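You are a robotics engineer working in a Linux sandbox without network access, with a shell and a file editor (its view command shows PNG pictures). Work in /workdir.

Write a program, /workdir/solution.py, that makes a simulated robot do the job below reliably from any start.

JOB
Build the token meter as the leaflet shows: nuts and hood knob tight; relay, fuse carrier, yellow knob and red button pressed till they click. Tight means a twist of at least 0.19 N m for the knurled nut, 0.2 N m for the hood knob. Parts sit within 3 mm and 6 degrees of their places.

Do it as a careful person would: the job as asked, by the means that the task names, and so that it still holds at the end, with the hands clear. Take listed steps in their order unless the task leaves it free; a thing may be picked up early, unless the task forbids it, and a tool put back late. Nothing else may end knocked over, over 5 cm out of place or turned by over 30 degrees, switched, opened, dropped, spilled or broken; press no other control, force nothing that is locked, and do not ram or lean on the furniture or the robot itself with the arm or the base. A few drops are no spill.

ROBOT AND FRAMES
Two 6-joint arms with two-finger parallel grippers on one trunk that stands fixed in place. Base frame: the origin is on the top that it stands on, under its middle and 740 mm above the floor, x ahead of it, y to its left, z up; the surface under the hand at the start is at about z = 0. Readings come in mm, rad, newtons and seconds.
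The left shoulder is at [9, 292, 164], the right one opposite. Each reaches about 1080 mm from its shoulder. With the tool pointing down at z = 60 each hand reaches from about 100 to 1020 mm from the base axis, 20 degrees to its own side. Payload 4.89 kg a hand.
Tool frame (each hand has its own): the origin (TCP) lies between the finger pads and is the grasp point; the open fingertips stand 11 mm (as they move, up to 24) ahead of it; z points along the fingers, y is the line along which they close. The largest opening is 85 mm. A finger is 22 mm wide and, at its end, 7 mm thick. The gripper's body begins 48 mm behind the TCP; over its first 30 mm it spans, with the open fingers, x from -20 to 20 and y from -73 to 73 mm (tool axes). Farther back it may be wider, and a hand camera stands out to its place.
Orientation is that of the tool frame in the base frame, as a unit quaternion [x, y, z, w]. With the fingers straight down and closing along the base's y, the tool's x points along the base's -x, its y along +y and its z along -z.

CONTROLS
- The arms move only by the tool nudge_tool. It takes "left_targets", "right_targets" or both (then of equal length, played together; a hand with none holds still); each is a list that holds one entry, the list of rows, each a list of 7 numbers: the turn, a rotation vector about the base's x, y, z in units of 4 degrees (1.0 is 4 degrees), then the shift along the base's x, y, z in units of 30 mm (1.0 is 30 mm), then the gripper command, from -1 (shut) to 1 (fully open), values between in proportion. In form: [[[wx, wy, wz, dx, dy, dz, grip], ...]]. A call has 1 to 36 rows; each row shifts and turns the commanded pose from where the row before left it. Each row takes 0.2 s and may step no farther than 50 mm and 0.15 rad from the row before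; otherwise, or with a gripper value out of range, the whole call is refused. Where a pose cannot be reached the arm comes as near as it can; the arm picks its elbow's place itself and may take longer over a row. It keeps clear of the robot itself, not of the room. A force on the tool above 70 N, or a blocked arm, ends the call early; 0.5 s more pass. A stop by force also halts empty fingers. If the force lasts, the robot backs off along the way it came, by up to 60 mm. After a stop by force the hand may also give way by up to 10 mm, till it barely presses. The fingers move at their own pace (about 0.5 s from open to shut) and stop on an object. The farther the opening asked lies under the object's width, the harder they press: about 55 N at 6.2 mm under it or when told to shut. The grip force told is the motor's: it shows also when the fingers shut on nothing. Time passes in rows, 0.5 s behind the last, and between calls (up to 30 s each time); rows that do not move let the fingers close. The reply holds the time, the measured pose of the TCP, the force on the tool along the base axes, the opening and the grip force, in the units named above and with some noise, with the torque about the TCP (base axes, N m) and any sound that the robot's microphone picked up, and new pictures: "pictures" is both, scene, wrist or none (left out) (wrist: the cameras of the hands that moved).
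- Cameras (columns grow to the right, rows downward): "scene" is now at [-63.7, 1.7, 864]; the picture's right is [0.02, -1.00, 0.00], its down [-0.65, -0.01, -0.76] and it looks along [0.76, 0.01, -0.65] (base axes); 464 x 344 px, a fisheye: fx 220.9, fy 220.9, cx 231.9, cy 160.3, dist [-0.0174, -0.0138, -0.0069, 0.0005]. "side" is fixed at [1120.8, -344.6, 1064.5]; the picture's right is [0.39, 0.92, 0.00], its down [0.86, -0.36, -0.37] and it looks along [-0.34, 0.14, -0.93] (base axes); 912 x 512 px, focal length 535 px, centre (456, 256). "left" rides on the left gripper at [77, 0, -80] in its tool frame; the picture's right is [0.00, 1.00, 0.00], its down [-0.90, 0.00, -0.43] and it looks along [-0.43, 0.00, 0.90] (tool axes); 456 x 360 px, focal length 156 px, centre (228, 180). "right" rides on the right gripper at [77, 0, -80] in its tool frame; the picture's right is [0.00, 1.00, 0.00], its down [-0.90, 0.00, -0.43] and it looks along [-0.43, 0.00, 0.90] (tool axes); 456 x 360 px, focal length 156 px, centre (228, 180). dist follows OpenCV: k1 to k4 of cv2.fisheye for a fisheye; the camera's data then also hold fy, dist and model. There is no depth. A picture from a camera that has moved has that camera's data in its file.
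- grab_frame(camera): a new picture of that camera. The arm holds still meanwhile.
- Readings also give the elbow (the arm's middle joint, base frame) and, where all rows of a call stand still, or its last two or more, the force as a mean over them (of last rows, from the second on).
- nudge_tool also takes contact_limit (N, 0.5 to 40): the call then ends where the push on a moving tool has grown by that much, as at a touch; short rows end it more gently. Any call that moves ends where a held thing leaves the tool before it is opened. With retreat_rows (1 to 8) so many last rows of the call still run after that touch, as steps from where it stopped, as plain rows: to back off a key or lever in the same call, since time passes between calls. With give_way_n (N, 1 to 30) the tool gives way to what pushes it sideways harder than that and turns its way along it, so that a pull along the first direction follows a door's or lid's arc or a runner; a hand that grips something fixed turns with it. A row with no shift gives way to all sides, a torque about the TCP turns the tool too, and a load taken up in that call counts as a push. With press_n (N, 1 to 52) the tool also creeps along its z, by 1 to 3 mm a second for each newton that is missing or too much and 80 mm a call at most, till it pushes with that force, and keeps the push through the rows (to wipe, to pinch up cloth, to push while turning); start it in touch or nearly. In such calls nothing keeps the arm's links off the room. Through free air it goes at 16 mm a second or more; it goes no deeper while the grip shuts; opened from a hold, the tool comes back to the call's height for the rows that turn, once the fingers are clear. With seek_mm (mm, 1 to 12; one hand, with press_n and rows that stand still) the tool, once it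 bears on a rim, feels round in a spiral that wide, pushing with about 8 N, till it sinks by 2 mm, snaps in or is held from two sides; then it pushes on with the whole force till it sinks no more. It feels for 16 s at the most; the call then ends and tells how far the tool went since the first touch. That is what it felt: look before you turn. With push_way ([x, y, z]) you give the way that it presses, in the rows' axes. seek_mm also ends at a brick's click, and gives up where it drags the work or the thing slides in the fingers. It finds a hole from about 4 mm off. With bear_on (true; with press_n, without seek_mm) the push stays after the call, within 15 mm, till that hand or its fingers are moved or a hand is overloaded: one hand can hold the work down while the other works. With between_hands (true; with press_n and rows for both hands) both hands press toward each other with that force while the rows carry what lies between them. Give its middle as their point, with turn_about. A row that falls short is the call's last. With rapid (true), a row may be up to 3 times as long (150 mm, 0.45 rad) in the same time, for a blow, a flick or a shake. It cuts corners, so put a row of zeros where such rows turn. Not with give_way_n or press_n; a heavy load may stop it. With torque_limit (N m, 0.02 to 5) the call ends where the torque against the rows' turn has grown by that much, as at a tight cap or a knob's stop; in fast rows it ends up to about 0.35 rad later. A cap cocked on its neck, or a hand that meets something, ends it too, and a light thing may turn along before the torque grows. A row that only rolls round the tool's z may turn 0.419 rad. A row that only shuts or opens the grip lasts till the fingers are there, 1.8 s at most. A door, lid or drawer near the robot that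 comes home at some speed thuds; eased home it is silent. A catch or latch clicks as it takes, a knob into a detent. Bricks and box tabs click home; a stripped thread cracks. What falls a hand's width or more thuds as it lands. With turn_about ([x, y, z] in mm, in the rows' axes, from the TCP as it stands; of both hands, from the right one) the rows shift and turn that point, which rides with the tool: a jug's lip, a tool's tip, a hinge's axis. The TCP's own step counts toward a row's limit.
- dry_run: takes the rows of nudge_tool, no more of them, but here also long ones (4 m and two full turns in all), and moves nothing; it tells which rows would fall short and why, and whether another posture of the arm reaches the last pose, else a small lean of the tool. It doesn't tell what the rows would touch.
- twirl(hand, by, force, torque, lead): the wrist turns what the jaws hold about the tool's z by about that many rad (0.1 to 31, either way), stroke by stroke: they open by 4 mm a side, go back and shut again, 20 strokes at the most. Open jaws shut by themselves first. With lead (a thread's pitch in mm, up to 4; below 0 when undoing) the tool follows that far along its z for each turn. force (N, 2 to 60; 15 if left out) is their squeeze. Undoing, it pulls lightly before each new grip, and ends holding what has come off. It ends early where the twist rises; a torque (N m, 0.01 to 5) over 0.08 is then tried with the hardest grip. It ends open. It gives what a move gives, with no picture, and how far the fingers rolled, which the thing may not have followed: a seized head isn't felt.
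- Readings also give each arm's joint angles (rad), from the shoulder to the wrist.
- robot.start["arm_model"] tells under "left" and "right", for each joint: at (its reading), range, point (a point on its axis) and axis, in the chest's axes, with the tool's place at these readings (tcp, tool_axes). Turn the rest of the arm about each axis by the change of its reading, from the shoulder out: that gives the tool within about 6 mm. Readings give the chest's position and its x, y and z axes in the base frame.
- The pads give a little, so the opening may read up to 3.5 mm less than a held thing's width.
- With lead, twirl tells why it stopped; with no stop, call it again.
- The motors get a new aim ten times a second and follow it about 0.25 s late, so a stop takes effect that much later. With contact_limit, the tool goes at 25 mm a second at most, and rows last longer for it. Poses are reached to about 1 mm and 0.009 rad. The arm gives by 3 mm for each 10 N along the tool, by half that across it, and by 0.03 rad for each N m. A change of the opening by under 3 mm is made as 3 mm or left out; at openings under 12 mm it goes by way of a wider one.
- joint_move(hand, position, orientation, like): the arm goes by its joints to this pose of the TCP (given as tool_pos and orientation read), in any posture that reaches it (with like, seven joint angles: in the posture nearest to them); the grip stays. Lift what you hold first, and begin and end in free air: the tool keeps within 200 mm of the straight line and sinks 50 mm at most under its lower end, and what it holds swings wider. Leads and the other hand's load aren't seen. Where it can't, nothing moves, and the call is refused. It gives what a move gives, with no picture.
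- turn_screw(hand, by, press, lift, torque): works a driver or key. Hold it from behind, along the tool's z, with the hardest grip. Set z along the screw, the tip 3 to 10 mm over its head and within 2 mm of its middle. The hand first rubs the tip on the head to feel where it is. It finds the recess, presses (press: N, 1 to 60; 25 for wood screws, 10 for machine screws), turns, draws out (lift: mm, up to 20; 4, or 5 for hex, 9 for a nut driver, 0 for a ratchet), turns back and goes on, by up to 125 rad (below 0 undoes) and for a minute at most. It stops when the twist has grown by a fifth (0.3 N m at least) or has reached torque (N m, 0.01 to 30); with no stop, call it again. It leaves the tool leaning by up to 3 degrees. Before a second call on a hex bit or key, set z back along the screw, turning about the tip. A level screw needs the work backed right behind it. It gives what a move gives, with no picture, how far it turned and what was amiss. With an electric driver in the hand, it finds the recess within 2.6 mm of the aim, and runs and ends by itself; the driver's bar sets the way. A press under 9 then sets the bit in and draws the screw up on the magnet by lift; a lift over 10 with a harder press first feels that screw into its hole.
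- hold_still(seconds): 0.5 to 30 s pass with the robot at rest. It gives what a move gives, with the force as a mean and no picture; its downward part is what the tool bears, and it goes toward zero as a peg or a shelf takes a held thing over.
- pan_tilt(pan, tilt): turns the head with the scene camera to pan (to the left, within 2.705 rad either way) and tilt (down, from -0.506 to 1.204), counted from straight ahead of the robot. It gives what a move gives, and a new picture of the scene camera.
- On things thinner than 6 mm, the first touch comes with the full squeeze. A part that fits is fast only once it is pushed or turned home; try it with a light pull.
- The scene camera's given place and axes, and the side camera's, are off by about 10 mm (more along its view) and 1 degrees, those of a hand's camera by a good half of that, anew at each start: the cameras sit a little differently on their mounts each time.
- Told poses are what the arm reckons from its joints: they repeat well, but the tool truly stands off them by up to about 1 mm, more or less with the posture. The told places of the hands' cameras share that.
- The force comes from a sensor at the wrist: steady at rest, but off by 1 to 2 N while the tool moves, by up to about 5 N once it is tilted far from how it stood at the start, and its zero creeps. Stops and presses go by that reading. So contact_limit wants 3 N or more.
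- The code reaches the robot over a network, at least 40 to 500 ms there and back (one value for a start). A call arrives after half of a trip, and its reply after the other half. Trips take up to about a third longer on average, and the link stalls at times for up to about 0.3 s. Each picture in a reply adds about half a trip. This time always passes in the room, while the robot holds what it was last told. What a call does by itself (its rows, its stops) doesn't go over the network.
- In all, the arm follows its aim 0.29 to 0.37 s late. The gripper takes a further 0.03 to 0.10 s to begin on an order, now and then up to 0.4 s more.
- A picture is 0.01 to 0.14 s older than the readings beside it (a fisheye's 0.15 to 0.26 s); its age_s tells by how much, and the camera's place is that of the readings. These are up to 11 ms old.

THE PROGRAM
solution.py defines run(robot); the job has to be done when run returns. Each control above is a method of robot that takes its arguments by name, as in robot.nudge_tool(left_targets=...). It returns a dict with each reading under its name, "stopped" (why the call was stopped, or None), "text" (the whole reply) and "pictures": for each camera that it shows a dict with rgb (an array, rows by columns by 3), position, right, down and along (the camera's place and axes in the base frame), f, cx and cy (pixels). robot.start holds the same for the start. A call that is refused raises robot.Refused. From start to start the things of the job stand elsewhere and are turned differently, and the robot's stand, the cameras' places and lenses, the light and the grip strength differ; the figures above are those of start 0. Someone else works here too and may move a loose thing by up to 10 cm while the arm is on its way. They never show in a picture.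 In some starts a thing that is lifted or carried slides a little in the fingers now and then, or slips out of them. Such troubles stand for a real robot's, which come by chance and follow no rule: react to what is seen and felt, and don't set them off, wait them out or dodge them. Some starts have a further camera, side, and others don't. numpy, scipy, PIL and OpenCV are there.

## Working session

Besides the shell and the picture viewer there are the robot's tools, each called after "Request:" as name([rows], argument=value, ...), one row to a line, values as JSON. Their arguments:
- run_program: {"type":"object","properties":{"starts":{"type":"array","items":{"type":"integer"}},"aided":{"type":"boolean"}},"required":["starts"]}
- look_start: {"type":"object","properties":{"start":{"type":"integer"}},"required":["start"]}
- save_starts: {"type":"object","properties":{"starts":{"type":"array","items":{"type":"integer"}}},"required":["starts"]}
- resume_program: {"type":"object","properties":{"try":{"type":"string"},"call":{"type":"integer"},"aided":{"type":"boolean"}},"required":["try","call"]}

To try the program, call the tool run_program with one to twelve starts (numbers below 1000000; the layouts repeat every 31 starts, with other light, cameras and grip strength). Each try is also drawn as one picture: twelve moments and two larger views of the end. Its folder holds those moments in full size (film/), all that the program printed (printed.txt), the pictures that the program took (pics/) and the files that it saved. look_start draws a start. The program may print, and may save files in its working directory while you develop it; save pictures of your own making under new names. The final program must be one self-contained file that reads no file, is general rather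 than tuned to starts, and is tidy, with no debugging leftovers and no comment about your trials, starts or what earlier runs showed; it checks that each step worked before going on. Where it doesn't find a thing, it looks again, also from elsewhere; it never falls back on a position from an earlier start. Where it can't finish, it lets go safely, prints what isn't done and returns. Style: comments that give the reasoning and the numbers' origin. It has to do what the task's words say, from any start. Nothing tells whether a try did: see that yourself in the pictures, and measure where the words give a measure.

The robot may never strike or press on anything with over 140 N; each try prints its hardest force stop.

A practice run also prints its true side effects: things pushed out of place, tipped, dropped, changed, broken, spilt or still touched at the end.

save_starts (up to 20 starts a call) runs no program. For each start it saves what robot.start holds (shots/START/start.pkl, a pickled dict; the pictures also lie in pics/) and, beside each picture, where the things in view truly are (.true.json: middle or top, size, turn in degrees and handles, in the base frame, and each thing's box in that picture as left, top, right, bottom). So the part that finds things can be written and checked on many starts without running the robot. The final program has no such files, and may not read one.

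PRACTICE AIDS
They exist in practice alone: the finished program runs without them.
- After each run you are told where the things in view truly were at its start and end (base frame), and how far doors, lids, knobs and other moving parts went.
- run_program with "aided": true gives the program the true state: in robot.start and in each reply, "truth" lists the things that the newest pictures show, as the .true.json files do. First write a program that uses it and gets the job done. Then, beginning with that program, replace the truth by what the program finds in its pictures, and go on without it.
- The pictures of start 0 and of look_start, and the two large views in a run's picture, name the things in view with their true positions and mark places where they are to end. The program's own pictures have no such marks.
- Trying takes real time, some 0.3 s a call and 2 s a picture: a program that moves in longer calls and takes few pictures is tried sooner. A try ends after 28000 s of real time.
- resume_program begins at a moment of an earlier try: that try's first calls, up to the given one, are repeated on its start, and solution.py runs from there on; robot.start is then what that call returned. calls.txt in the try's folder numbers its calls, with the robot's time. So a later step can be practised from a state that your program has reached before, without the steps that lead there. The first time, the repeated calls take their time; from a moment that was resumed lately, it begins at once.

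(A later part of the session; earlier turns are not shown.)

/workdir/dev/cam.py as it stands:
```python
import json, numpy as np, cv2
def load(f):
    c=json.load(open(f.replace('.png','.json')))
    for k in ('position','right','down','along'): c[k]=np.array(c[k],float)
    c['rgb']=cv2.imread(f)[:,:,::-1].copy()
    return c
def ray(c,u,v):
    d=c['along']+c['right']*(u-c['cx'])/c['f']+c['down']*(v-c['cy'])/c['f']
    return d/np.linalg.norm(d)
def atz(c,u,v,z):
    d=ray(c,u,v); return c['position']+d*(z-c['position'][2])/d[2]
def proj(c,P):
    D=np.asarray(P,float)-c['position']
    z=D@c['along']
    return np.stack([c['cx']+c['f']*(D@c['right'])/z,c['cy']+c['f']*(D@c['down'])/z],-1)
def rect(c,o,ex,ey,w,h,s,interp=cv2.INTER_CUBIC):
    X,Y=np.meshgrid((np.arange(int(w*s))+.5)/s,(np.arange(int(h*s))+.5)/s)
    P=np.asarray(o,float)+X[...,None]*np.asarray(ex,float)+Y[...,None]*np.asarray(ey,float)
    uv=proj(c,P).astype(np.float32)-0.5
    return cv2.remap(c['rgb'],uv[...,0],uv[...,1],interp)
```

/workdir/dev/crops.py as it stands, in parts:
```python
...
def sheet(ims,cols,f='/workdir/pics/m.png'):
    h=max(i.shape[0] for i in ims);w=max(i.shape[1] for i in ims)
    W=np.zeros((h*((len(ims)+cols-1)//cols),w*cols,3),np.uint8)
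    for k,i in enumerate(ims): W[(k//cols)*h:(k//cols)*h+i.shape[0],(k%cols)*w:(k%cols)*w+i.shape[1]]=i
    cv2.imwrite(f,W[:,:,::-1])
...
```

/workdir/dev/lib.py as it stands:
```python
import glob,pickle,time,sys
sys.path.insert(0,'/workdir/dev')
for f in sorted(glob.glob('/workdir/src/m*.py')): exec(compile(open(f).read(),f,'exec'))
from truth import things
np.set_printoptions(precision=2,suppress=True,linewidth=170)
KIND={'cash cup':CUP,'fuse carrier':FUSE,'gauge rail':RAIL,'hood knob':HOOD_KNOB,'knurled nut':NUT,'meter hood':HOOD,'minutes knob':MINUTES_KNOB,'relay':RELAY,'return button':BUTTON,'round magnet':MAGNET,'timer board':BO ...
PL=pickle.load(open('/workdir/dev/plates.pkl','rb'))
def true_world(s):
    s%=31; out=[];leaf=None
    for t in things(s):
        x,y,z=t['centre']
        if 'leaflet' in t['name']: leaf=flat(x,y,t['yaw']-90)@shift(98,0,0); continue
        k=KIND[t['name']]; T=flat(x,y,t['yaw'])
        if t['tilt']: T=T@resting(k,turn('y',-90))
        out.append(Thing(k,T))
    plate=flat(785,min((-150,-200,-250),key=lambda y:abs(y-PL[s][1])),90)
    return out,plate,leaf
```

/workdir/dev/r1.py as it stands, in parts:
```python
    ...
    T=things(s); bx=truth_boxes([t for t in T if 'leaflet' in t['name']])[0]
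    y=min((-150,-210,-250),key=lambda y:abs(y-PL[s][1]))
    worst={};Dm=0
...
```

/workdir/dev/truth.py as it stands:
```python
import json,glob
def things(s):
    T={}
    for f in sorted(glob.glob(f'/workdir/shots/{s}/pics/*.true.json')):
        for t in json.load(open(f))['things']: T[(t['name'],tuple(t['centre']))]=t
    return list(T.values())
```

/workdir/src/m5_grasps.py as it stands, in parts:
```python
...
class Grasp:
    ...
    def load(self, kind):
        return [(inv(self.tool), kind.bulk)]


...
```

Request:
run_program(starts=[0,1,2,3,4,5,6,7,8,9,10,11], aided=true)

```text
start 0: the program ran to its end; ended at 78 s after 22 calls; force stops 0; side effects: none; picture: runs/011_start0/film.png
truly, at the start (base frame, mm): timer board middle [723.0, -383.0, 13.0], turned 101.0 degrees; transformer middle [847.0, -331.0, 16.0], turned 103.0 degrees; token track middle [899.0, -547.0, 12.0], turned 51.0 degrees; gauge rail middle [930.0, -172.0, 6.0], turned -4.0 degrees; round magnet middle [943.0, -371.0, 9.0], turned 0.0 degrees; track cover middle [970.0, -89.0, 9.0], turned 89.0 degrees; cash cup middle [717.0, -526.0, 20.0], turned -177.0 degrees; meter hood middle [830.0, 85.0, 41.0], turned -3.0 degrees; relay middle [913.0, -449.0, 10.0], turned -85.0 degrees; fuse carrier middle [831.0, -405.0, 6.0], turned -115.0 degrees; knurled nut middle [665.0, -10.0, 8.0], turned -143.0 degrees; knurled nut middle [632.0, -134.0, 8.0], turned 57.0 degrees; hood knob middle [828.0, 209.0, 9.0], turned 165.0 degrees; minutes knob middle [601.0, -546.0, 9.0], turned 175.0 degrees; return button middle [742.0, 229.0, 9.0], turned -81.0 degrees; meter leaflet middle [486.0, -231.0, 133.0], turned 86.0 degrees
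truly, at the end (base frame, mm): timer board middle [723.0, -383.0, 13.0], turned 101.0 degrees; transformer middle [847.0, -331.0, 16.0], turned 103.0 degrees; token track middle [899.0, -547.0, 12.0], turned 51.0 degrees; gauge rail middle [930.0, -172.0, 6.0], turned -4.0 degrees; round magnet middle [943.0, -371.0, 9.0], turned 0.0 degrees; track cover middle [970.0, -89.0, 9.0], turned 89.0 degrees; cash cup middle [717.0, -526.0, 20.0], turned -177.0 degrees; meter hood middle [830.0, 85.0, 41.0], turned -3.0 degrees; relay middle [913.0, -449.0, 10.0], turned -85.0 degrees; fuse carrier middle [831.0, -405.0, 6.0], turned -115.0 degrees; knurled nut middle [665.0, -10.0, 8.0], turned -143.0 degrees; knurled nut middle [632.0, -134.0, 8.0], turned 57.0 degrees; hood knob middle [828.0, 209.0, 9.0], turned 165.0 degrees; minutes knob middle [601.0, -546.0, 9.0], turned 175.0 degrees; return button middle [742.0, 229.0, 9.0], turned -81.0 degrees; meter back plate middle [785.0, -150.0, 42.0], turned 90.0 degrees
R0 0; R1 10; R2 10; R3 0; P0 0; P1 0; P2 0; P3 0; P4 0; P5 0; P6 0; L0 0; L1 10; L2 20; L3 20;

start 1: the program ran to its end; ended at 75 s after 22 calls; force stops 0; side effects: none; picture: runs/011_start1/film.png
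truly, at the start (base frame, mm): timer board middle [600.0, -607.0, 13.0], turned -33.0 degrees; transformer middle [735.0, -441.0, 16.0], turned -1.0 degrees; token track middle [952.0, -261.0, 12.0], turned -56.0 degrees; gauge rail middle [803.0, -448.0, 6.0], turned 98.0 degrees; round magnet middle [642.0, -170.0, 9.0], turned 35.0 degrees; track cover middle [952.0, -164.0, 9.0], turned 172.0 degrees; cash cup middle [772.0, -705.0, 20.0], turned -115.0 degrees; meter hood middle [700.0, 128.0, 41.0], turned 42.0 degrees; relay middle [933.0, -518.0, 10.0], turned 160.0 degrees; fuse carrier middle [860.0, -530.0, 6.0], turned -71.0 degrees; knurled nut middle [870.0, 177.0, 8.0], turned -179.0 degrees; knurled nut middle [891.0, 43.0, 8.0], turned -81.0 degrees; hood knob middle [913.0, -8.0, 9.0], turned 38.0 degrees; minutes knob middle [787.0, -581.0, 9.0], turned -49.0 degrees; return button middle [986.0, -99.0, 9.0], turned 167.0 degrees; meter leaflet middle [484.0, -291.0, 133.0], turned 81.0 degrees
truly, at the end (base frame, mm): timer board middle [600.0, -607.0, 13.0], turned -33.0 degrees; transformer middle [735.0, -441.0, 16.0], turned -1.0 degrees; token track middle [952.0, -261.0, 12.0], turned -56.0 degrees; gauge rail middle [803.0, -448.0, 6.0], turned 98.0 degrees; round magnet middle [642.0, -170.0, 9.0], turned 35.0 degrees; track cover middle [952.0, -164.0, 9.0], turned 172.0 degrees; cash cup middle [772.0, -705.0, 20.0], turned -115.0 degrees; meter hood middle [700.0, 128.0, 41.0], turned 42.0 degrees; relay middle [933.0, -518.0, 10.0], turned 160.0 degrees; fuse carrier middle [860.0, -530.0, 6.0], turned -71.0 degrees; knurled nut middle [870.0, 177.0, 8.0], turned -179.0 degrees; knurled nut middle [891.0, 43.0, 8.0], turned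 -81.0 degrees; hood knob middle [913.0, -8.0, 9.0], turned 38.0 degrees; minutes knob middle [787.0, -581.0, 9.0], turned -49.0 degrees; return button middle [986.0, -99.0, 9.0], turned 167.0 degrees; meter back plate middle [785.0, -250.0, 42.0], turned 90.0 degrees
R0 0; R1 10; R2 10; R3 0; P0 0; P1 0; P2 0; P3 0; P4 0; P5 0; P6 0; L0 0; L1 10; L2 20; L3 30;

start 2: the program ran to its end; ended at 81 s after 22 calls; force stops 0; side effects: none; picture: runs/011_start2/film.png
truly, at the start (base frame, mm): timer board middle [812.0, -546.0, 13.0], turned -149.0 degrees; transformer middle [669.0, -593.0, 16.0], turned -37.0 degrees; token track middle [902.0, -409.0, 12.0], turned 68.0 degrees; gauge rail middle [637.0, -230.0, 6.0], turned -136.0 degrees; round magnet middle [1002.0, 35.0, 9.0], turned -119.0 degrees; track cover middle [922.0, -61.0, 9.0], turned 105.0 degrees; cash cup middle [815.0, -675.0, 20.0], turned 81.0 degrees; meter hood middle [631.0, 173.0, 41.0], turned -60.0 degrees; relay middle [685.0, -381.0, 10.0], turned -149.0 degrees; fuse carrier middle [914.0, -187.0, 6.0], turned 11.0 degrees; knurled nut middle [967.0, 150.0, 8.0], turned 38.0 degrees; knurled nut middle [860.0, 10.0, 8.0], turned 91.0 degrees; hood knob middle [929.0, 202.0, 9.0], turned -17.0 degrees; minutes knob middle [916.0, -287.0, 9.0], turned 51.0 degrees; return button middle [801.0, 130.0, 9.0], turned -91.0 degrees; meter leaflet middle [473.0, -225.0, 133.0], turned 88.0 degrees
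truly, at the end (base frame, mm): timer board middle [812.0, -546.0, 13.0], turned -149.0 degrees; transformer middle [669.0, -593.0, 16.0], turned -37.0 degrees; token track middle [902.0, -409.0, 12.0], turned 68.0 degrees; gauge rail middle [637.0, -230.0, 6.0], turned -136.0 degrees; round magnet middle [1002.0, 35.0, 9.0], turned -119.0 degrees; track cover middle [922.0, -61.0, 9.0], turned 105.0 degrees; cash cup middle [815.0, -675.0, 20.0], turned 81.0 degrees; meter hood middle [631.0, 173.0, 41.0], turned -60.0 degrees; relay middle [685.0, -381.0, 10.0], turned -149.0 degrees; fuse carrier middle [914.0, -187.0, 6.0], turned 11.0 degrees; knurled nut middle [967.0, 150.0, 8.0], turned 38.0 degrees; knurled nut middle [860.0, 10.0, 8.0], turned 91.0 degrees; hood knob middle [929.0, 202.0, 9.0], turned -17.0 degrees; minutes knob middle [916.0, -287.0, 9.0], turned 51.0 degrees; return button middle [801.0, 130.0, 9.0], turned -91.0 degrees; meter back plate middle [785.0, -200.0, 42.0], turned 90.0 degrees
R0 0; R1 10; R2 10; R3 0; P0 0; P1 0; P2 0; P3 0; P4 0; P5 0; P6 0; L0 0; L1 10; L2 20; L3 20;

start 3: the program ran to its end; ended at 83 s after 22 calls; force stops 0; side effects: none; picture: runs/011_start3/film.png
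truly, at the start (base frame, mm): timer board middle [729.0, -417.0, 13.0], turned 52.0 degrees; transformer middle [867.0, -540.0, 16.0], turned 18.0 degrees; token track middle [981.0, -433.0, 12.0], turned 73.0 degrees; gauge rail middle [663.0, -150.0, 6.0], turned -104.0 degrees; round magnet middle [944.0, -56.0, 9.0], turned 124.0 degrees; track cover middle [917.0, -155.0, 9.0], turned 92.0 degrees; cash cup middle [840.0, -412.0, 20.0], turned 144.0 degrees; meter hood middle [717.0, 186.0, 41.0], turned -175.0 degrees; relay middle [652.0, -333.0, 10.0], turned -14.0 degrees; fuse carrier middle [924.0, -338.0, 6.0], turned 148.0 degrees; knurled nut middle [912.0, 313.0, 8.0], turned -81.0 degrees; knurled nut middle [712.0, 14.0, 8.0], turned -137.0 degrees; hood knob middle [868.0, 29.0, 9.0], turned 123.0 degrees; minutes knob middle [777.0, -549.0, 9.0], turned 13.0 degrees; return button middle [977.0, 8.0, 9.0], turned -160.0 degrees; meter leaflet middle [501.0, -279.0, 133.0], turned 90.0 degrees
truly, at the end (base frame, mm): timer board middle [729.0, -417.0, 13.0], turned 52.0 degrees; transformer middle [867.0, -540.0, 16.0], turned 18.0 degrees; token track middle [981.0, -433.0, 12.0], turned 73.0 degrees; gauge rail middle [663.0, -150.0, 6.0], turned -104.0 degrees; round magnet middle [944.0, -56.0, 9.0], turned 124.0 degrees; track cover middle [917.0, -155.0, 9.0], turned 92.0 degrees; cash cup middle [840.0, -412.0, 20.0], turned 144.0 degrees; meter hood middle [717.0, 186.0, 41.0], turned -175.0 degrees; relay middle [652.0, -333.0, 10.0], turned -14.0 degrees; fuse carrier middle [924.0, -338.0, 6.0], turned 148.0 degrees; knurled nut middle [912.0, 313.0, 8.0], turned -81.0 degrees; knurled nut middle [712.0, 14.0, 8.0], turned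 -137.0 degrees; hood knob middle [868.0, 29.0, 9.0], turned 123.0 degrees; minutes knob middle [777.0, -549.0, 9.0], turned 13.0 degrees; return button middle [977.0, 8.0, 9.0], turned -160.0 degrees; meter back plate middle [785.0, -150.0, 42.0], turned 90.0 degrees
R0 0; R1 10; R2 10; R3 0; P0 0; P1 0; P2 0; P3 0; P4 0; P5 0; P6 0; L0 0; L1 10; L2 20; L3 20;

start 4: the program ran to its end; ended at 81 s after 22 calls; force stops 0; side effects: none; picture: runs/011_start4/film.png
truly, at the start (base frame, mm): timer board middle [754.0, -533.0, 13.0], turned -113.0 degrees; transformer middle [856.0, -520.0, 16.0], turned -101.0 degrees; token track middle [975.0, -260.0, 12.0], turned 29.0 degrees; gauge rail middle [796.0, -319.0, 6.0], turned 89.0 degrees; round magnet middle [749.0, 56.0, 9.0], turned -144.0 degrees; track cover middle [969.0, -117.0, 9.0], turned -154.0 degrees; cash cup middle [906.0, -365.0, 20.0], turned 98.0 degrees; meter hood middle [831.0, 240.0, 41.0], turned 89.0 degrees; relay middle [704.0, -349.0, 10.0], turned -82.0 degrees; fuse carrier middle [670.0, -153.0, 6.0], turned 169.0 degrees; knurled nut middle [972.0, 22.0, 8.0], turned 73.0 degrees; knurled nut middle [984.0, 155.0, 8.0], turned -133.0 degrees; hood knob middle [702.0, 24.0, 9.0], turned 148.0 degrees; minutes knob middle [851.0, -375.0, 9.0], turned 90.0 degrees; return button middle [939.0, 311.0, 9.0], turned 73.0 degrees; meter leaflet middle [490.0, -244.0, 133.0], turned 89.0 degrees
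truly, at the end (base frame, mm): timer board middle [754.0, -533.0, 13.0], turned -113.0 degrees; transformer middle [856.0, -520.0, 16.0], turned -101.0 degrees; token track middle [975.0, -260.0, 12.0], turned 29.0 degrees; gauge rail middle [796.0, -319.0, 6.0], turned 89.0 degrees; round magnet middle [749.0, 56.0, 9.0], turned -144.0 degrees; track cover middle [969.0, -117.0, 9.0], turned -154.0 degrees; cash cup middle [906.0, -365.0, 20.0], turned 98.0 degrees; meter hood middle [831.0, 240.0, 41.0], turned 89.0 degrees; relay middle [704.0, -349.0, 10.0], turned -82.0 degrees; fuse carrier middle [670.0, -153.0, 6.0], turned 169.0 degrees; knurled nut middle [972.0, 22.0, 8.0], turned 73.0 degrees; knurled nut middle [984.0, 155.0, 8.0], turned -133.0 degrees; hood knob middle [702.0, 24.0, 9.0], turned 148.0 degrees; minutes knob middle [851.0, -375.0, 9.0], turned 90.0 degrees; return button middle [939.0, 311.0, 9.0], turned 73.0 degrees; meter back plate middle [785.0, -150.0, 42.0], turned 90.0 degrees
R0 0; R1 10; R2 10; R3 0; P0 0; P1 0; P2 0; P3 0; P4 0; P5 0; P6 0; L0 0; L1 10; L2 20; L3 20;

start 5: the program ran to its end; ended at 80 s after 22 calls; force stops 0; side effects: none; picture: runs/011_start5/film.png
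truly, at the start (base frame, mm): timer board middle [692.0, -493.0, 13.0], turned 67.0 degrees; transformer middle [875.0, -503.0, 16.0], turned 163.0 degrees; token track middle [786.0, -480.0, 12.0], turned 101.0 degrees; gauge rail middle [924.0, -87.0, 6.0], turned -162.0 degrees; round magnet middle [923.0, -460.0, 9.0], turned -178.0 degrees; track cover middle [943.0, -297.0, 9.0], turned -11.0 degrees; cash cup middle [877.0, -616.0, 20.0], turned 129.0 degrees; meter hood middle [726.0, 26.0, 41.0], turned -101.0 degrees; relay middle [951.0, -505.0, 10.0], turned 80.0 degrees; fuse carrier middle [636.0, -314.0, 6.0], turned 33.0 degrees; knurled nut middle [640.0, -240.0, 8.0], turned 119.0 degrees; knurled nut middle [917.0, 14.0, 8.0], turned -44.0 degrees; hood knob middle [861.0, 43.0, 9.0], turned -147.0 degrees; minutes knob middle [670.0, -599.0, 9.0], turned -118.0 degrees; return button middle [969.0, -138.0, 9.0], turned -113.0 degrees; meter leaflet middle [490.0, -274.0, 133.0], turned 94.0 degrees
truly, at the end (base frame, mm): timer board middle [692.0, -493.0, 13.0], turned 67.0 degrees; transformer middle [875.0, -503.0, 16.0], turned 163.0 degrees; token track middle [786.0, -480.0, 12.0], turned 101.0 degrees; gauge rail middle [924.0, -87.0, 6.0], turned -162.0 degrees; round magnet middle [923.0, -460.0, 9.0], turned -178.0 degrees; track cover middle [943.0, -297.0, 9.0], turned -11.0 degrees; cash cup middle [877.0, -616.0, 20.0], turned 129.0 degrees; meter hood middle [726.0, 26.0, 41.0], turned -101.0 degrees; relay middle [951.0, -505.0, 10.0], turned 80.0 degrees; fuse carrier middle [636.0, -314.0, 6.0], turned 33.0 degrees; knurled nut middle [640.0, -240.0, 8.0], turned 119.0 degrees; knurled nut middle [917.0, 14.0, 8.0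], turned -44.0 degrees; hood knob middle [861.0, 43.0, 9.0], turned -147.0 degrees; minutes knob middle [670.0, -599.0, 9.0], turned -118.0 degrees; return button middle [969.0, -138.0, 9.0], turned -113.0 degrees; meter back plate middle [785.0, -250.0, 42.0], turned 90.0 degrees
R0 0; R1 10; R2 10; R3 0; P0 0; P1 0; P2 0; P3 0; P4 0; P5 0; P6 0; L0 0; L1 10; L2 20; L3 30;

start 6: the program ran to its end; ended at 80 s after 22 calls; force stops 0; side effects: none; picture: runs/011_start6/film.png
truly, at the start (base frame, mm): timer board middle [922.0, -349.0, 13.0], turned 179.0 degrees; transformer middle [813.0, -549.0, 16.0], turned 62.0 degrees; token track middle [792.0, -331.0, 12.0], turned 17.0 degrees; gauge rail middle [905.0, -192.0, 6.0], turned -125.0 degrees; round magnet middle [1003.0, -229.0, 9.0], turned 47.0 degrees; track cover middle [979.0, 51.0, 9.0], turned -75.0 degrees; cash cup middle [916.0, -549.0, 20.0], turned 82.0 degrees; meter hood middle [692.0, 220.0, 41.0], turned -17.0 degrees; relay middle [983.0, -451.0, 10.0], turned -180.0 degrees; fuse carrier middle [666.0, -186.0, 6.0], turned 47.0 degrees; knurled nut middle [991.0, -42.0, 8.0], turned -76.0 degrees; knurled nut middle [873.0, 66.0, 8.0], turned -157.0 degrees; hood knob middle [643.0, -88.0, 9.0], turned -84.0 degrees; minutes knob middle [658.0, -347.0, 9.0], turned -119.0 degrees; return button middle [917.0, 237.0, 9.0], turned 16.0 degrees; meter leaflet middle [501.0, -237.0, 133.0], turned 89.0 degrees
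truly, at the end (base frame, mm): timer board middle [922.0, -349.0, 13.0], turned 179.0 degrees; transformer middle [813.0, -549.0, 16.0], turned 62.0 degrees; token track middle [792.0, -331.0, 12.0], turned 17.0 degrees; gauge rail middle [905.0, -192.0, 6.0], turned -125.0 degrees; round magnet middle [1003.0, -229.0, 9.0], turned 47.0 degrees; track cover middle [979.0, 51.0, 9.0], turned -75.0 degrees; cash cup middle [916.0, -549.0, 20.0], turned 82.0 degrees; meter hood middle [692.0, 220.0, 41.0], turned -17.0 degrees; relay middle [983.0, -451.0, 10.0], turned -180.0 degrees; fuse carrier middle [666.0, -186.0, 6.0], turned 47.0 degrees; knurled nut middle [991.0, -42.0, 8.0], turned -76.0 degrees; knurled nut middle [873.0, 66.0, 8.0], turned -157.0 degrees; hood knob middle [643.0, -88.0, 9.0], turned -84.0 degrees; minutes knob middle [658.0, -347.0, 9.0], turned -119.0 degrees; return button middle [917.0, 237.0, 9.0], turned 16.0 degrees; meter back plate middle [785.0, -150.0, 42.0], turned 90.0 degrees
R0 0; R1 10; R2 10; R3 0; P0 0; P1 0; P2 0; P3 0; P4 0; P5 0; P6 0; L0 0; L1 10; L2 20; L3 20;

start 7: the program ran to its end; ended at 79 s after 22 calls; force stops 0; side effects: none; picture: runs/011_start7/film.png
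truly, at the start (base frame, mm): timer board middle [732.0, -498.0, 13.0], turned -29.0 degrees; transformer middle [935.0, -358.0, 16.0], turned -31.0 degrees; token track middle [917.0, -588.0, 12.0], turned -66.0 degrees; gauge rail middle [975.0, -89.0, 6.0], turned -157.0 degrees; round magnet middle [927.0, -116.0, 9.0], turned 32.0 degrees; track cover middle [956.0, 44.0, 9.0], turned 88.0 degrees; cash cup middle [668.0, -607.0, 20.0], turned -122.0 degrees; meter hood middle [720.0, 125.0, 41.0], turned -59.0 degrees; relay middle [637.0, -514.0, 10.0], turned -59.0 degrees; fuse carrier middle [762.0, -359.0, 6.0], turned 66.0 degrees; knurled nut middle [894.0, 254.0, 8.0], turned -52.0 degrees; knurled nut middle [949.0, -296.0, 8.0], turned -6.0 degrees; hood knob middle [917.0, 158.0, 9.0], turned 31.0 degrees; minutes knob middle [715.0, -363.0, 9.0], turned 95.0 degrees; return button middle [899.0, 111.0, 9.0], turned -167.0 degrees; meter leaflet middle [474.0, -277.0, 133.0], turned 84.0 degrees
truly, at the end (base frame, mm): timer board middle [732.0, -498.0, 13.0], turned -29.0 degrees; transformer middle [935.0, -358.0, 16.0], turned -31.0 degrees; token track middle [917.0, -588.0, 12.0], turned -66.0 degrees; gauge rail middle [975.0, -89.0, 6.0], turned -157.0 degrees; round magnet middle [927.0, -116.0, 9.0], turned 32.0 degrees; track cover middle [956.0, 44.0, 9.0], turned 88.0 degrees; cash cup middle [668.0, -607.0, 20.0], turned -122.0 degrees; meter hood middle [720.0, 125.0, 41.0], turned -59.0 degrees; relay middle [637.0, -514.0, 10.0], turned -59.0 degrees; fuse carrier middle [762.0, -359.0, 6.0], turned 66.0 degrees; knurled nut middle [894.0, 254.0, 8.0], turned -52.0 degrees; knurled nut middle [949.0, -296.0, 8.0], turned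 -6.0 degrees; hood knob middle [917.0, 158.0, 9.0], turned 31.0 degrees; minutes knob middle [715.0, -363.0, 9.0], turned 95.0 degrees; return button middle [899.0, 111.0, 9.0], turned -167.0 degrees; meter back plate middle [785.0, -200.0, 42.0], turned 90.0 degrees
R0 0; R1 10; R2 10; R3 0; P0 0; P1 0; P2 0; P3 0; P4 0; P5 0; P6 0; L0 0; L1 10; L2 20; L3 20;

start 8: the program ran to its end; ended at 76 s after 22 calls; force stops 0; side effects: none; picture: runs/011_start8/film.png
truly, at the start (base frame, mm): timer board middle [603.0, -594.0, 13.0], turned -157.0 degrees; transformer middle [815.0, -710.0, 16.0], turned -85.0 degrees; token track middle [775.0, -512.0, 12.0], turned -158.0 degrees; gauge rail middle [890.0, -701.0, 6.0], turned 1.0 degrees; round magnet middle [925.0, -410.0, 9.0], turned -37.0 degrees; track cover middle [843.0, -82.0, 9.0], turned -178.0 degrees; cash cup middle [955.0, -516.0, 20.0], turned -113.0 degrees; meter hood middle [682.0, 75.0, 41.0], turned 180.0 degrees; relay middle [809.0, -408.0, 10.0], turned 179.0 degrees; fuse carrier middle [901.0, -601.0, 6.0], turned -137.0 degrees; knurled nut middle [947.0, -213.0, 8.0], turned -146.0 degrees; knurled nut middle [837.0, -11.0, 8.0], turned 155.0 degrees; hood knob middle [910.0, 65.0, 9.0], turned 138.0 degrees; minutes knob middle [632.0, -351.0, 9.0], turned -1.0 degrees; return button middle [886.0, 229.0, 9.0], turned -172.0 degrees; meter leaflet middle [473.0, -254.0, 133.0], turned 85.0 degrees
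truly, at the end (base frame, mm): timer board middle [603.0, -594.0, 13.0], turned -157.0 degrees; transformer middle [815.0, -710.0, 16.0], turned -85.0 degrees; token track middle [775.0, -512.0, 12.0], turned -158.0 degrees; gauge rail middle [890.0, -701.0, 6.0], turned 1.0 degrees; round magnet middle [925.0, -410.0, 9.0], turned -37.0 degrees; track cover middle [843.0, -82.0, 9.0], turned -178.0 degrees; cash cup middle [955.0, -516.0, 20.0], turned -113.0 degrees; meter hood middle [682.0, 75.0, 41.0], turned 180.0 degrees; relay middle [809.0, -408.0, 10.0], turned 179.0 degrees; fuse carrier middle [901.0, -601.0, 6.0], turned -137.0 degrees; knurled nut middle [947.0, -213.0, 8.0], turned -146.0 degrees; knurled nut middle [837.0, -11.0, 8.0], turned 155.0 degrees; hood knob middle [910.0, 65.0, 9.0], turned 138.0 degrees; minutes knob middle [632.0, -351.0, 9.0], turned -1.0 degrees; return button middle [886.0, 229.0, 9.0], turned -172.0 degrees; meter back plate middle [785.0, -250.0, 42.0], turned 90.0 degrees
R0 0; R1 10; R2 10; R3 0; P0 0; P1 0; P2 0; P3 0; P4 0; P5 0; P6 0; L0 0; L1 10; L2 20; L3 30;

start 9: the program ran to its end; ended at 74 s after 22 calls; force stops 0; side effects: none; picture: runs/011_start9/film.png
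truly, at the start (base frame, mm): timer board middle [689.0, -338.0, 13.0], turned 168.0 degrees; transformer middle [644.0, -512.0, 16.0], turned 161.0 degrees; token track middle [853.0, -354.0, 12.0], turned -99.0 degrees; gauge rail middle [676.0, -431.0, 6.0], turned 132.0 degrees; round magnet middle [879.0, 90.0, 9.0], turned -70.0 degrees; track cover middle [910.0, -111.0, 9.0], turned 84.0 degrees; cash cup middle [743.0, -430.0, 20.0], turned -105.0 degrees; meter hood middle [632.0, 224.0, 41.0], turned -61.0 degrees; relay middle [912.0, -250.0, 10.0], turned 78.0 degrees; fuse carrier middle [800.0, -545.0, 6.0], turned 94.0 degrees; knurled nut middle [656.0, -186.0, 8.0], turned 46.0 degrees; knurled nut middle [952.0, 263.0, 8.0], turned -95.0 degrees; hood knob middle [807.0, 89.0, 9.0], turned -80.0 degrees; minutes knob middle [941.0, -404.0, 9.0], turned -152.0 degrees; return button middle [893.0, -24.0, 9.0], turned 171.0 degrees; meter leaflet middle [515.0, -234.0, 133.0], turned 88.0 degrees
truly, at the end (base frame, mm): timer board middle [689.0, -338.0, 13.0], turned 168.0 degrees; transformer middle [644.0, -512.0, 16.0], turned 161.0 degrees; token track middle [853.0, -354.0, 12.0], turned -99.0 degrees; gauge rail middle [676.0, -431.0, 6.0], turned 132.0 degrees; round magnet middle [879.0, 90.0, 9.0], turned -70.0 degrees; track cover middle [910.0, -111.0, 9.0], turned 84.0 degrees; cash cup middle [743.0, -430.0, 20.0], turned -105.0 degrees; meter hood middle [632.0, 224.0, 41.0], turned -61.0 degrees; relay middle [912.0, -250.0, 10.0], turned 78.0 degrees; fuse carrier middle [800.0, -545.0, 6.0], turned 94.0 degrees; knurled nut middle [656.0, -186.0, 8.0], turned 46.0 degrees; knurled nut middle [952.0, 263.0, 8.0], turned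 -95.0 degrees; hood knob middle [807.0, 89.0, 9.0], turned -80.0 degrees; minutes knob middle [941.0, -404.0, 9.0], turned -152.0 degrees; return button middle [893.0, -24.0, 9.0], turned 171.0 degrees; meter back plate middle [785.0, -150.0, 42.0], turned 90.0 degrees
R0 0; R1 10; R2 10; R3 0; P0 0; P1 0; P2 0; P3 0; P4 0; P5 0; P6 0; L0 0; L1 10; L2 20; L3 20;

start 10: the program ran to its end; ended at 79 s after 22 calls; force stops 0; side effects: none; picture: runs/011_start10/film.png
truly, at the start (base frame, mm): timer board middle [857.0, -577.0, 13.0], turned -132.0 degrees; transformer middle [758.0, -595.0, 16.0], turned -90.0 degrees; token track middle [900.0, -322.0, 12.0], turned -1.0 degrees; gauge rail middle [720.0, -340.0, 6.0], turned 13.0 degrees; round magnet middle [750.0, -454.0, 9.0], turned -48.0 degrees; track cover middle [952.0, -200.0, 9.0], turned -120.0 degrees; cash cup middle [893.0, -449.0, 20.0], turned -57.0 degrees; meter hood middle [620.0, 229.0, 41.0], turned -44.0 degrees; relay middle [775.0, -336.0, 10.0], turned -48.0 degrees; fuse carrier middle [666.0, -50.0, 6.0], turned 39.0 degrees; knurled nut middle [914.0, 30.0, 8.0], turned 100.0 degrees; knurled nut middle [844.0, 5.0, 8.0], turned -9.0 degrees; hood knob middle [796.0, 28.0, 9.0], turned -12.0 degrees; minutes knob middle [805.0, -412.0, 9.0], turned 74.0 degrees; return button middle [863.0, 107.0, 9.0], turned 40.0 degrees; meter leaflet middle [525.0, -208.0, 133.0], turned 88.0 degrees
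truly, at the end (base frame, mm): timer board middle [857.0, -577.0, 13.0], turned -132.0 degrees; transformer middle [758.0, -595.0, 16.0], turned -90.0 degrees; token track middle [900.0, -322.0, 12.0], turned -1.0 degrees; gauge rail middle [720.0, -340.0, 6.0], turned 13.0 degrees; round magnet middle [750.0, -454.0, 9.0], turned -48.0 degrees; track cover middle [952.0, -200.0, 9.0], turned -120.0 degrees; cash cup middle [893.0, -449.0, 20.0], turned -57.0 degrees; meter hood middle [620.0, 229.0, 41.0], turned -44.0 degrees; relay middle [775.0, -336.0, 10.0], turned -48.0 degrees; fuse carrier middle [666.0, -50.0, 6.0], turned 39.0 degrees; knurled nut middle [914.0, 30.0, 8.0], turned 100.0 degrees; knurled nut middle [844.0, 5.0, 8.0], turned -9.0 degrees; hood knob middle [796.0, 28.0, 9.0], turned -12.0 degrees; minutes knob middle [805.0, -412.0, 9.0], turned 74.0 degrees; return button middle [863.0, 107.0, 9.0], turned 40.0 degrees; meter back plate middle [785.0, -150.0, 42.0], turned 90.0 degrees
R0 0; R1 10; R2 10; R3 0; P0 0; P1 0; P2 0; P3 0; P4 0; P5 0; P6 0; L0 0; L1 10; L2 20; L3 20;

start 11: the program ran to its end; ended at 79 s after 22 calls; force stops 0; side effects: none; picture: runs/011_start11/film.png
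truly, at the start (base frame, mm): timer board middle [736.0, -360.0, 13.0], turned 56.0 degrees; transformer middle [961.0, -523.0, 16.0], turned -175.0 degrees; token track middle [849.0, -368.0, 12.0], turned -95.0 degrees; gauge rail middle [921.0, -375.0, 6.0], turned -153.0 degrees; round magnet middle [974.0, -425.0, 9.0], turned -22.0 degrees; track cover middle [938.0, -102.0, 9.0], turned -73.0 degrees; cash cup middle [843.0, -488.0, 20.0], turned 19.0 degrees; meter hood middle [661.0, 172.0, 41.0], turned 175.0 degrees; relay middle [975.0, -367.0, 10.0], turned 84.0 degrees; fuse carrier middle [957.0, -285.0, 6.0], turned -154.0 degrees; knurled nut middle [905.0, -246.0, 8.0], turned -163.0 degrees; knurled nut middle [746.0, 21.0, 8.0], turned -42.0 degrees; hood knob middle [881.0, 289.0, 9.0], turned 166.0 degrees; minutes knob middle [729.0, -562.0, 9.0], turned -4.0 degrees; return button middle [959.0, -8.0, 9.0], turned -162.0 degrees; meter leaflet middle [571.0, -222.0, 133.0], turned 93.0 degrees
truly, at the end (base frame, mm): timer board middle [736.0, -360.0, 13.0], turned 56.0 degrees; transformer middle [961.0, -523.0, 16.0], turned -175.0 degrees; token track middle [849.0, -368.0, 12.0], turned -95.0 degrees; gauge rail middle [921.0, -375.0, 6.0], turned -153.0 degrees; round magnet middle [974.0, -425.0, 9.0], turned -22.0 degrees; track cover middle [938.0, -102.0, 9.0], turned -73.0 degrees; cash cup middle [843.0, -488.0, 20.0], turned 19.0 degrees; meter hood middle [661.0, 172.0, 41.0], turned 175.0 degrees; relay middle [975.0, -367.0, 10.0], turned 84.0 degrees; fuse carrier middle [957.0, -285.0, 6.0], turned -154.0 degrees; knurled nut middle [905.0, -246.0, 8.0], turned -163.0 degrees; knurled nut middle [746.0, 21.0, 8.0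], turned -42.0 degrees; hood knob middle [881.0, 289.0, 9.0], turned 166.0 degrees; minutes knob middle [729.0, -562.0, 9.0], turned -4.0 degrees; return button middle [959.0, -8.0, 9.0], turned -162.0 degrees; meter back plate middle [785.0, -150.0, 42.0], turned 90.0 degrees
R0 0; R1 10; R2 10; R3 0; P0 0; P1 0; P2 0; P3 0; P4 0; P5 0; P6 0; L0 0; L1 10; L2 20; L3 20;
```

```bash
cd /workdir/dev
sed -i 's/(-150,-210,-250)/(-150,-200,-250)/' lib.py
python3 - <<'EOF'
from crops import *
ims=[]
for s in (1,3,6,10):
    L=pickle.load(open(f'../runs/011_start{s}/log.pkl','rb'))
    for k in ('leaf','R1','R2','L2'): ims.append(L[k]['rgb'])
print({k:v for k,v in L['R1'].items() if k!='rgb'})
sheet(ims,4)
EOF
```

```text
{'position': array([ 809.4, -229.2,  299.5]), 'right': array([ 0.0013,  1.    , -0.0017]), 'down': array([ 8.152e-01, -1.000e-04,  5.792e-01]), 'along': array([ 0.5792, -0.0021, -0.8152]), 'f': 156.4, 'cx': 228.0, 'cy': 180.0, 'age_s': 0.131, 'tool': array([[-9.84855715e-01,  0.00000000e+00,  1.73375951e-01,
         8.98700000e+02],
       [ 0.00000000e+00,  1.00000000e+00,  0.00000000e+00,
        -2.29900000e+02],
       [-1.73375951e-01,  0.00000000e+00, -9.84855715e-01,
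         2.34400000e+02],
       [ 0.00000000e+00,  0.00000000e+00,  0.00000000e+00,
         1.00000000e+00]]), 'gap': 85.1, 'side': 'right'}
```

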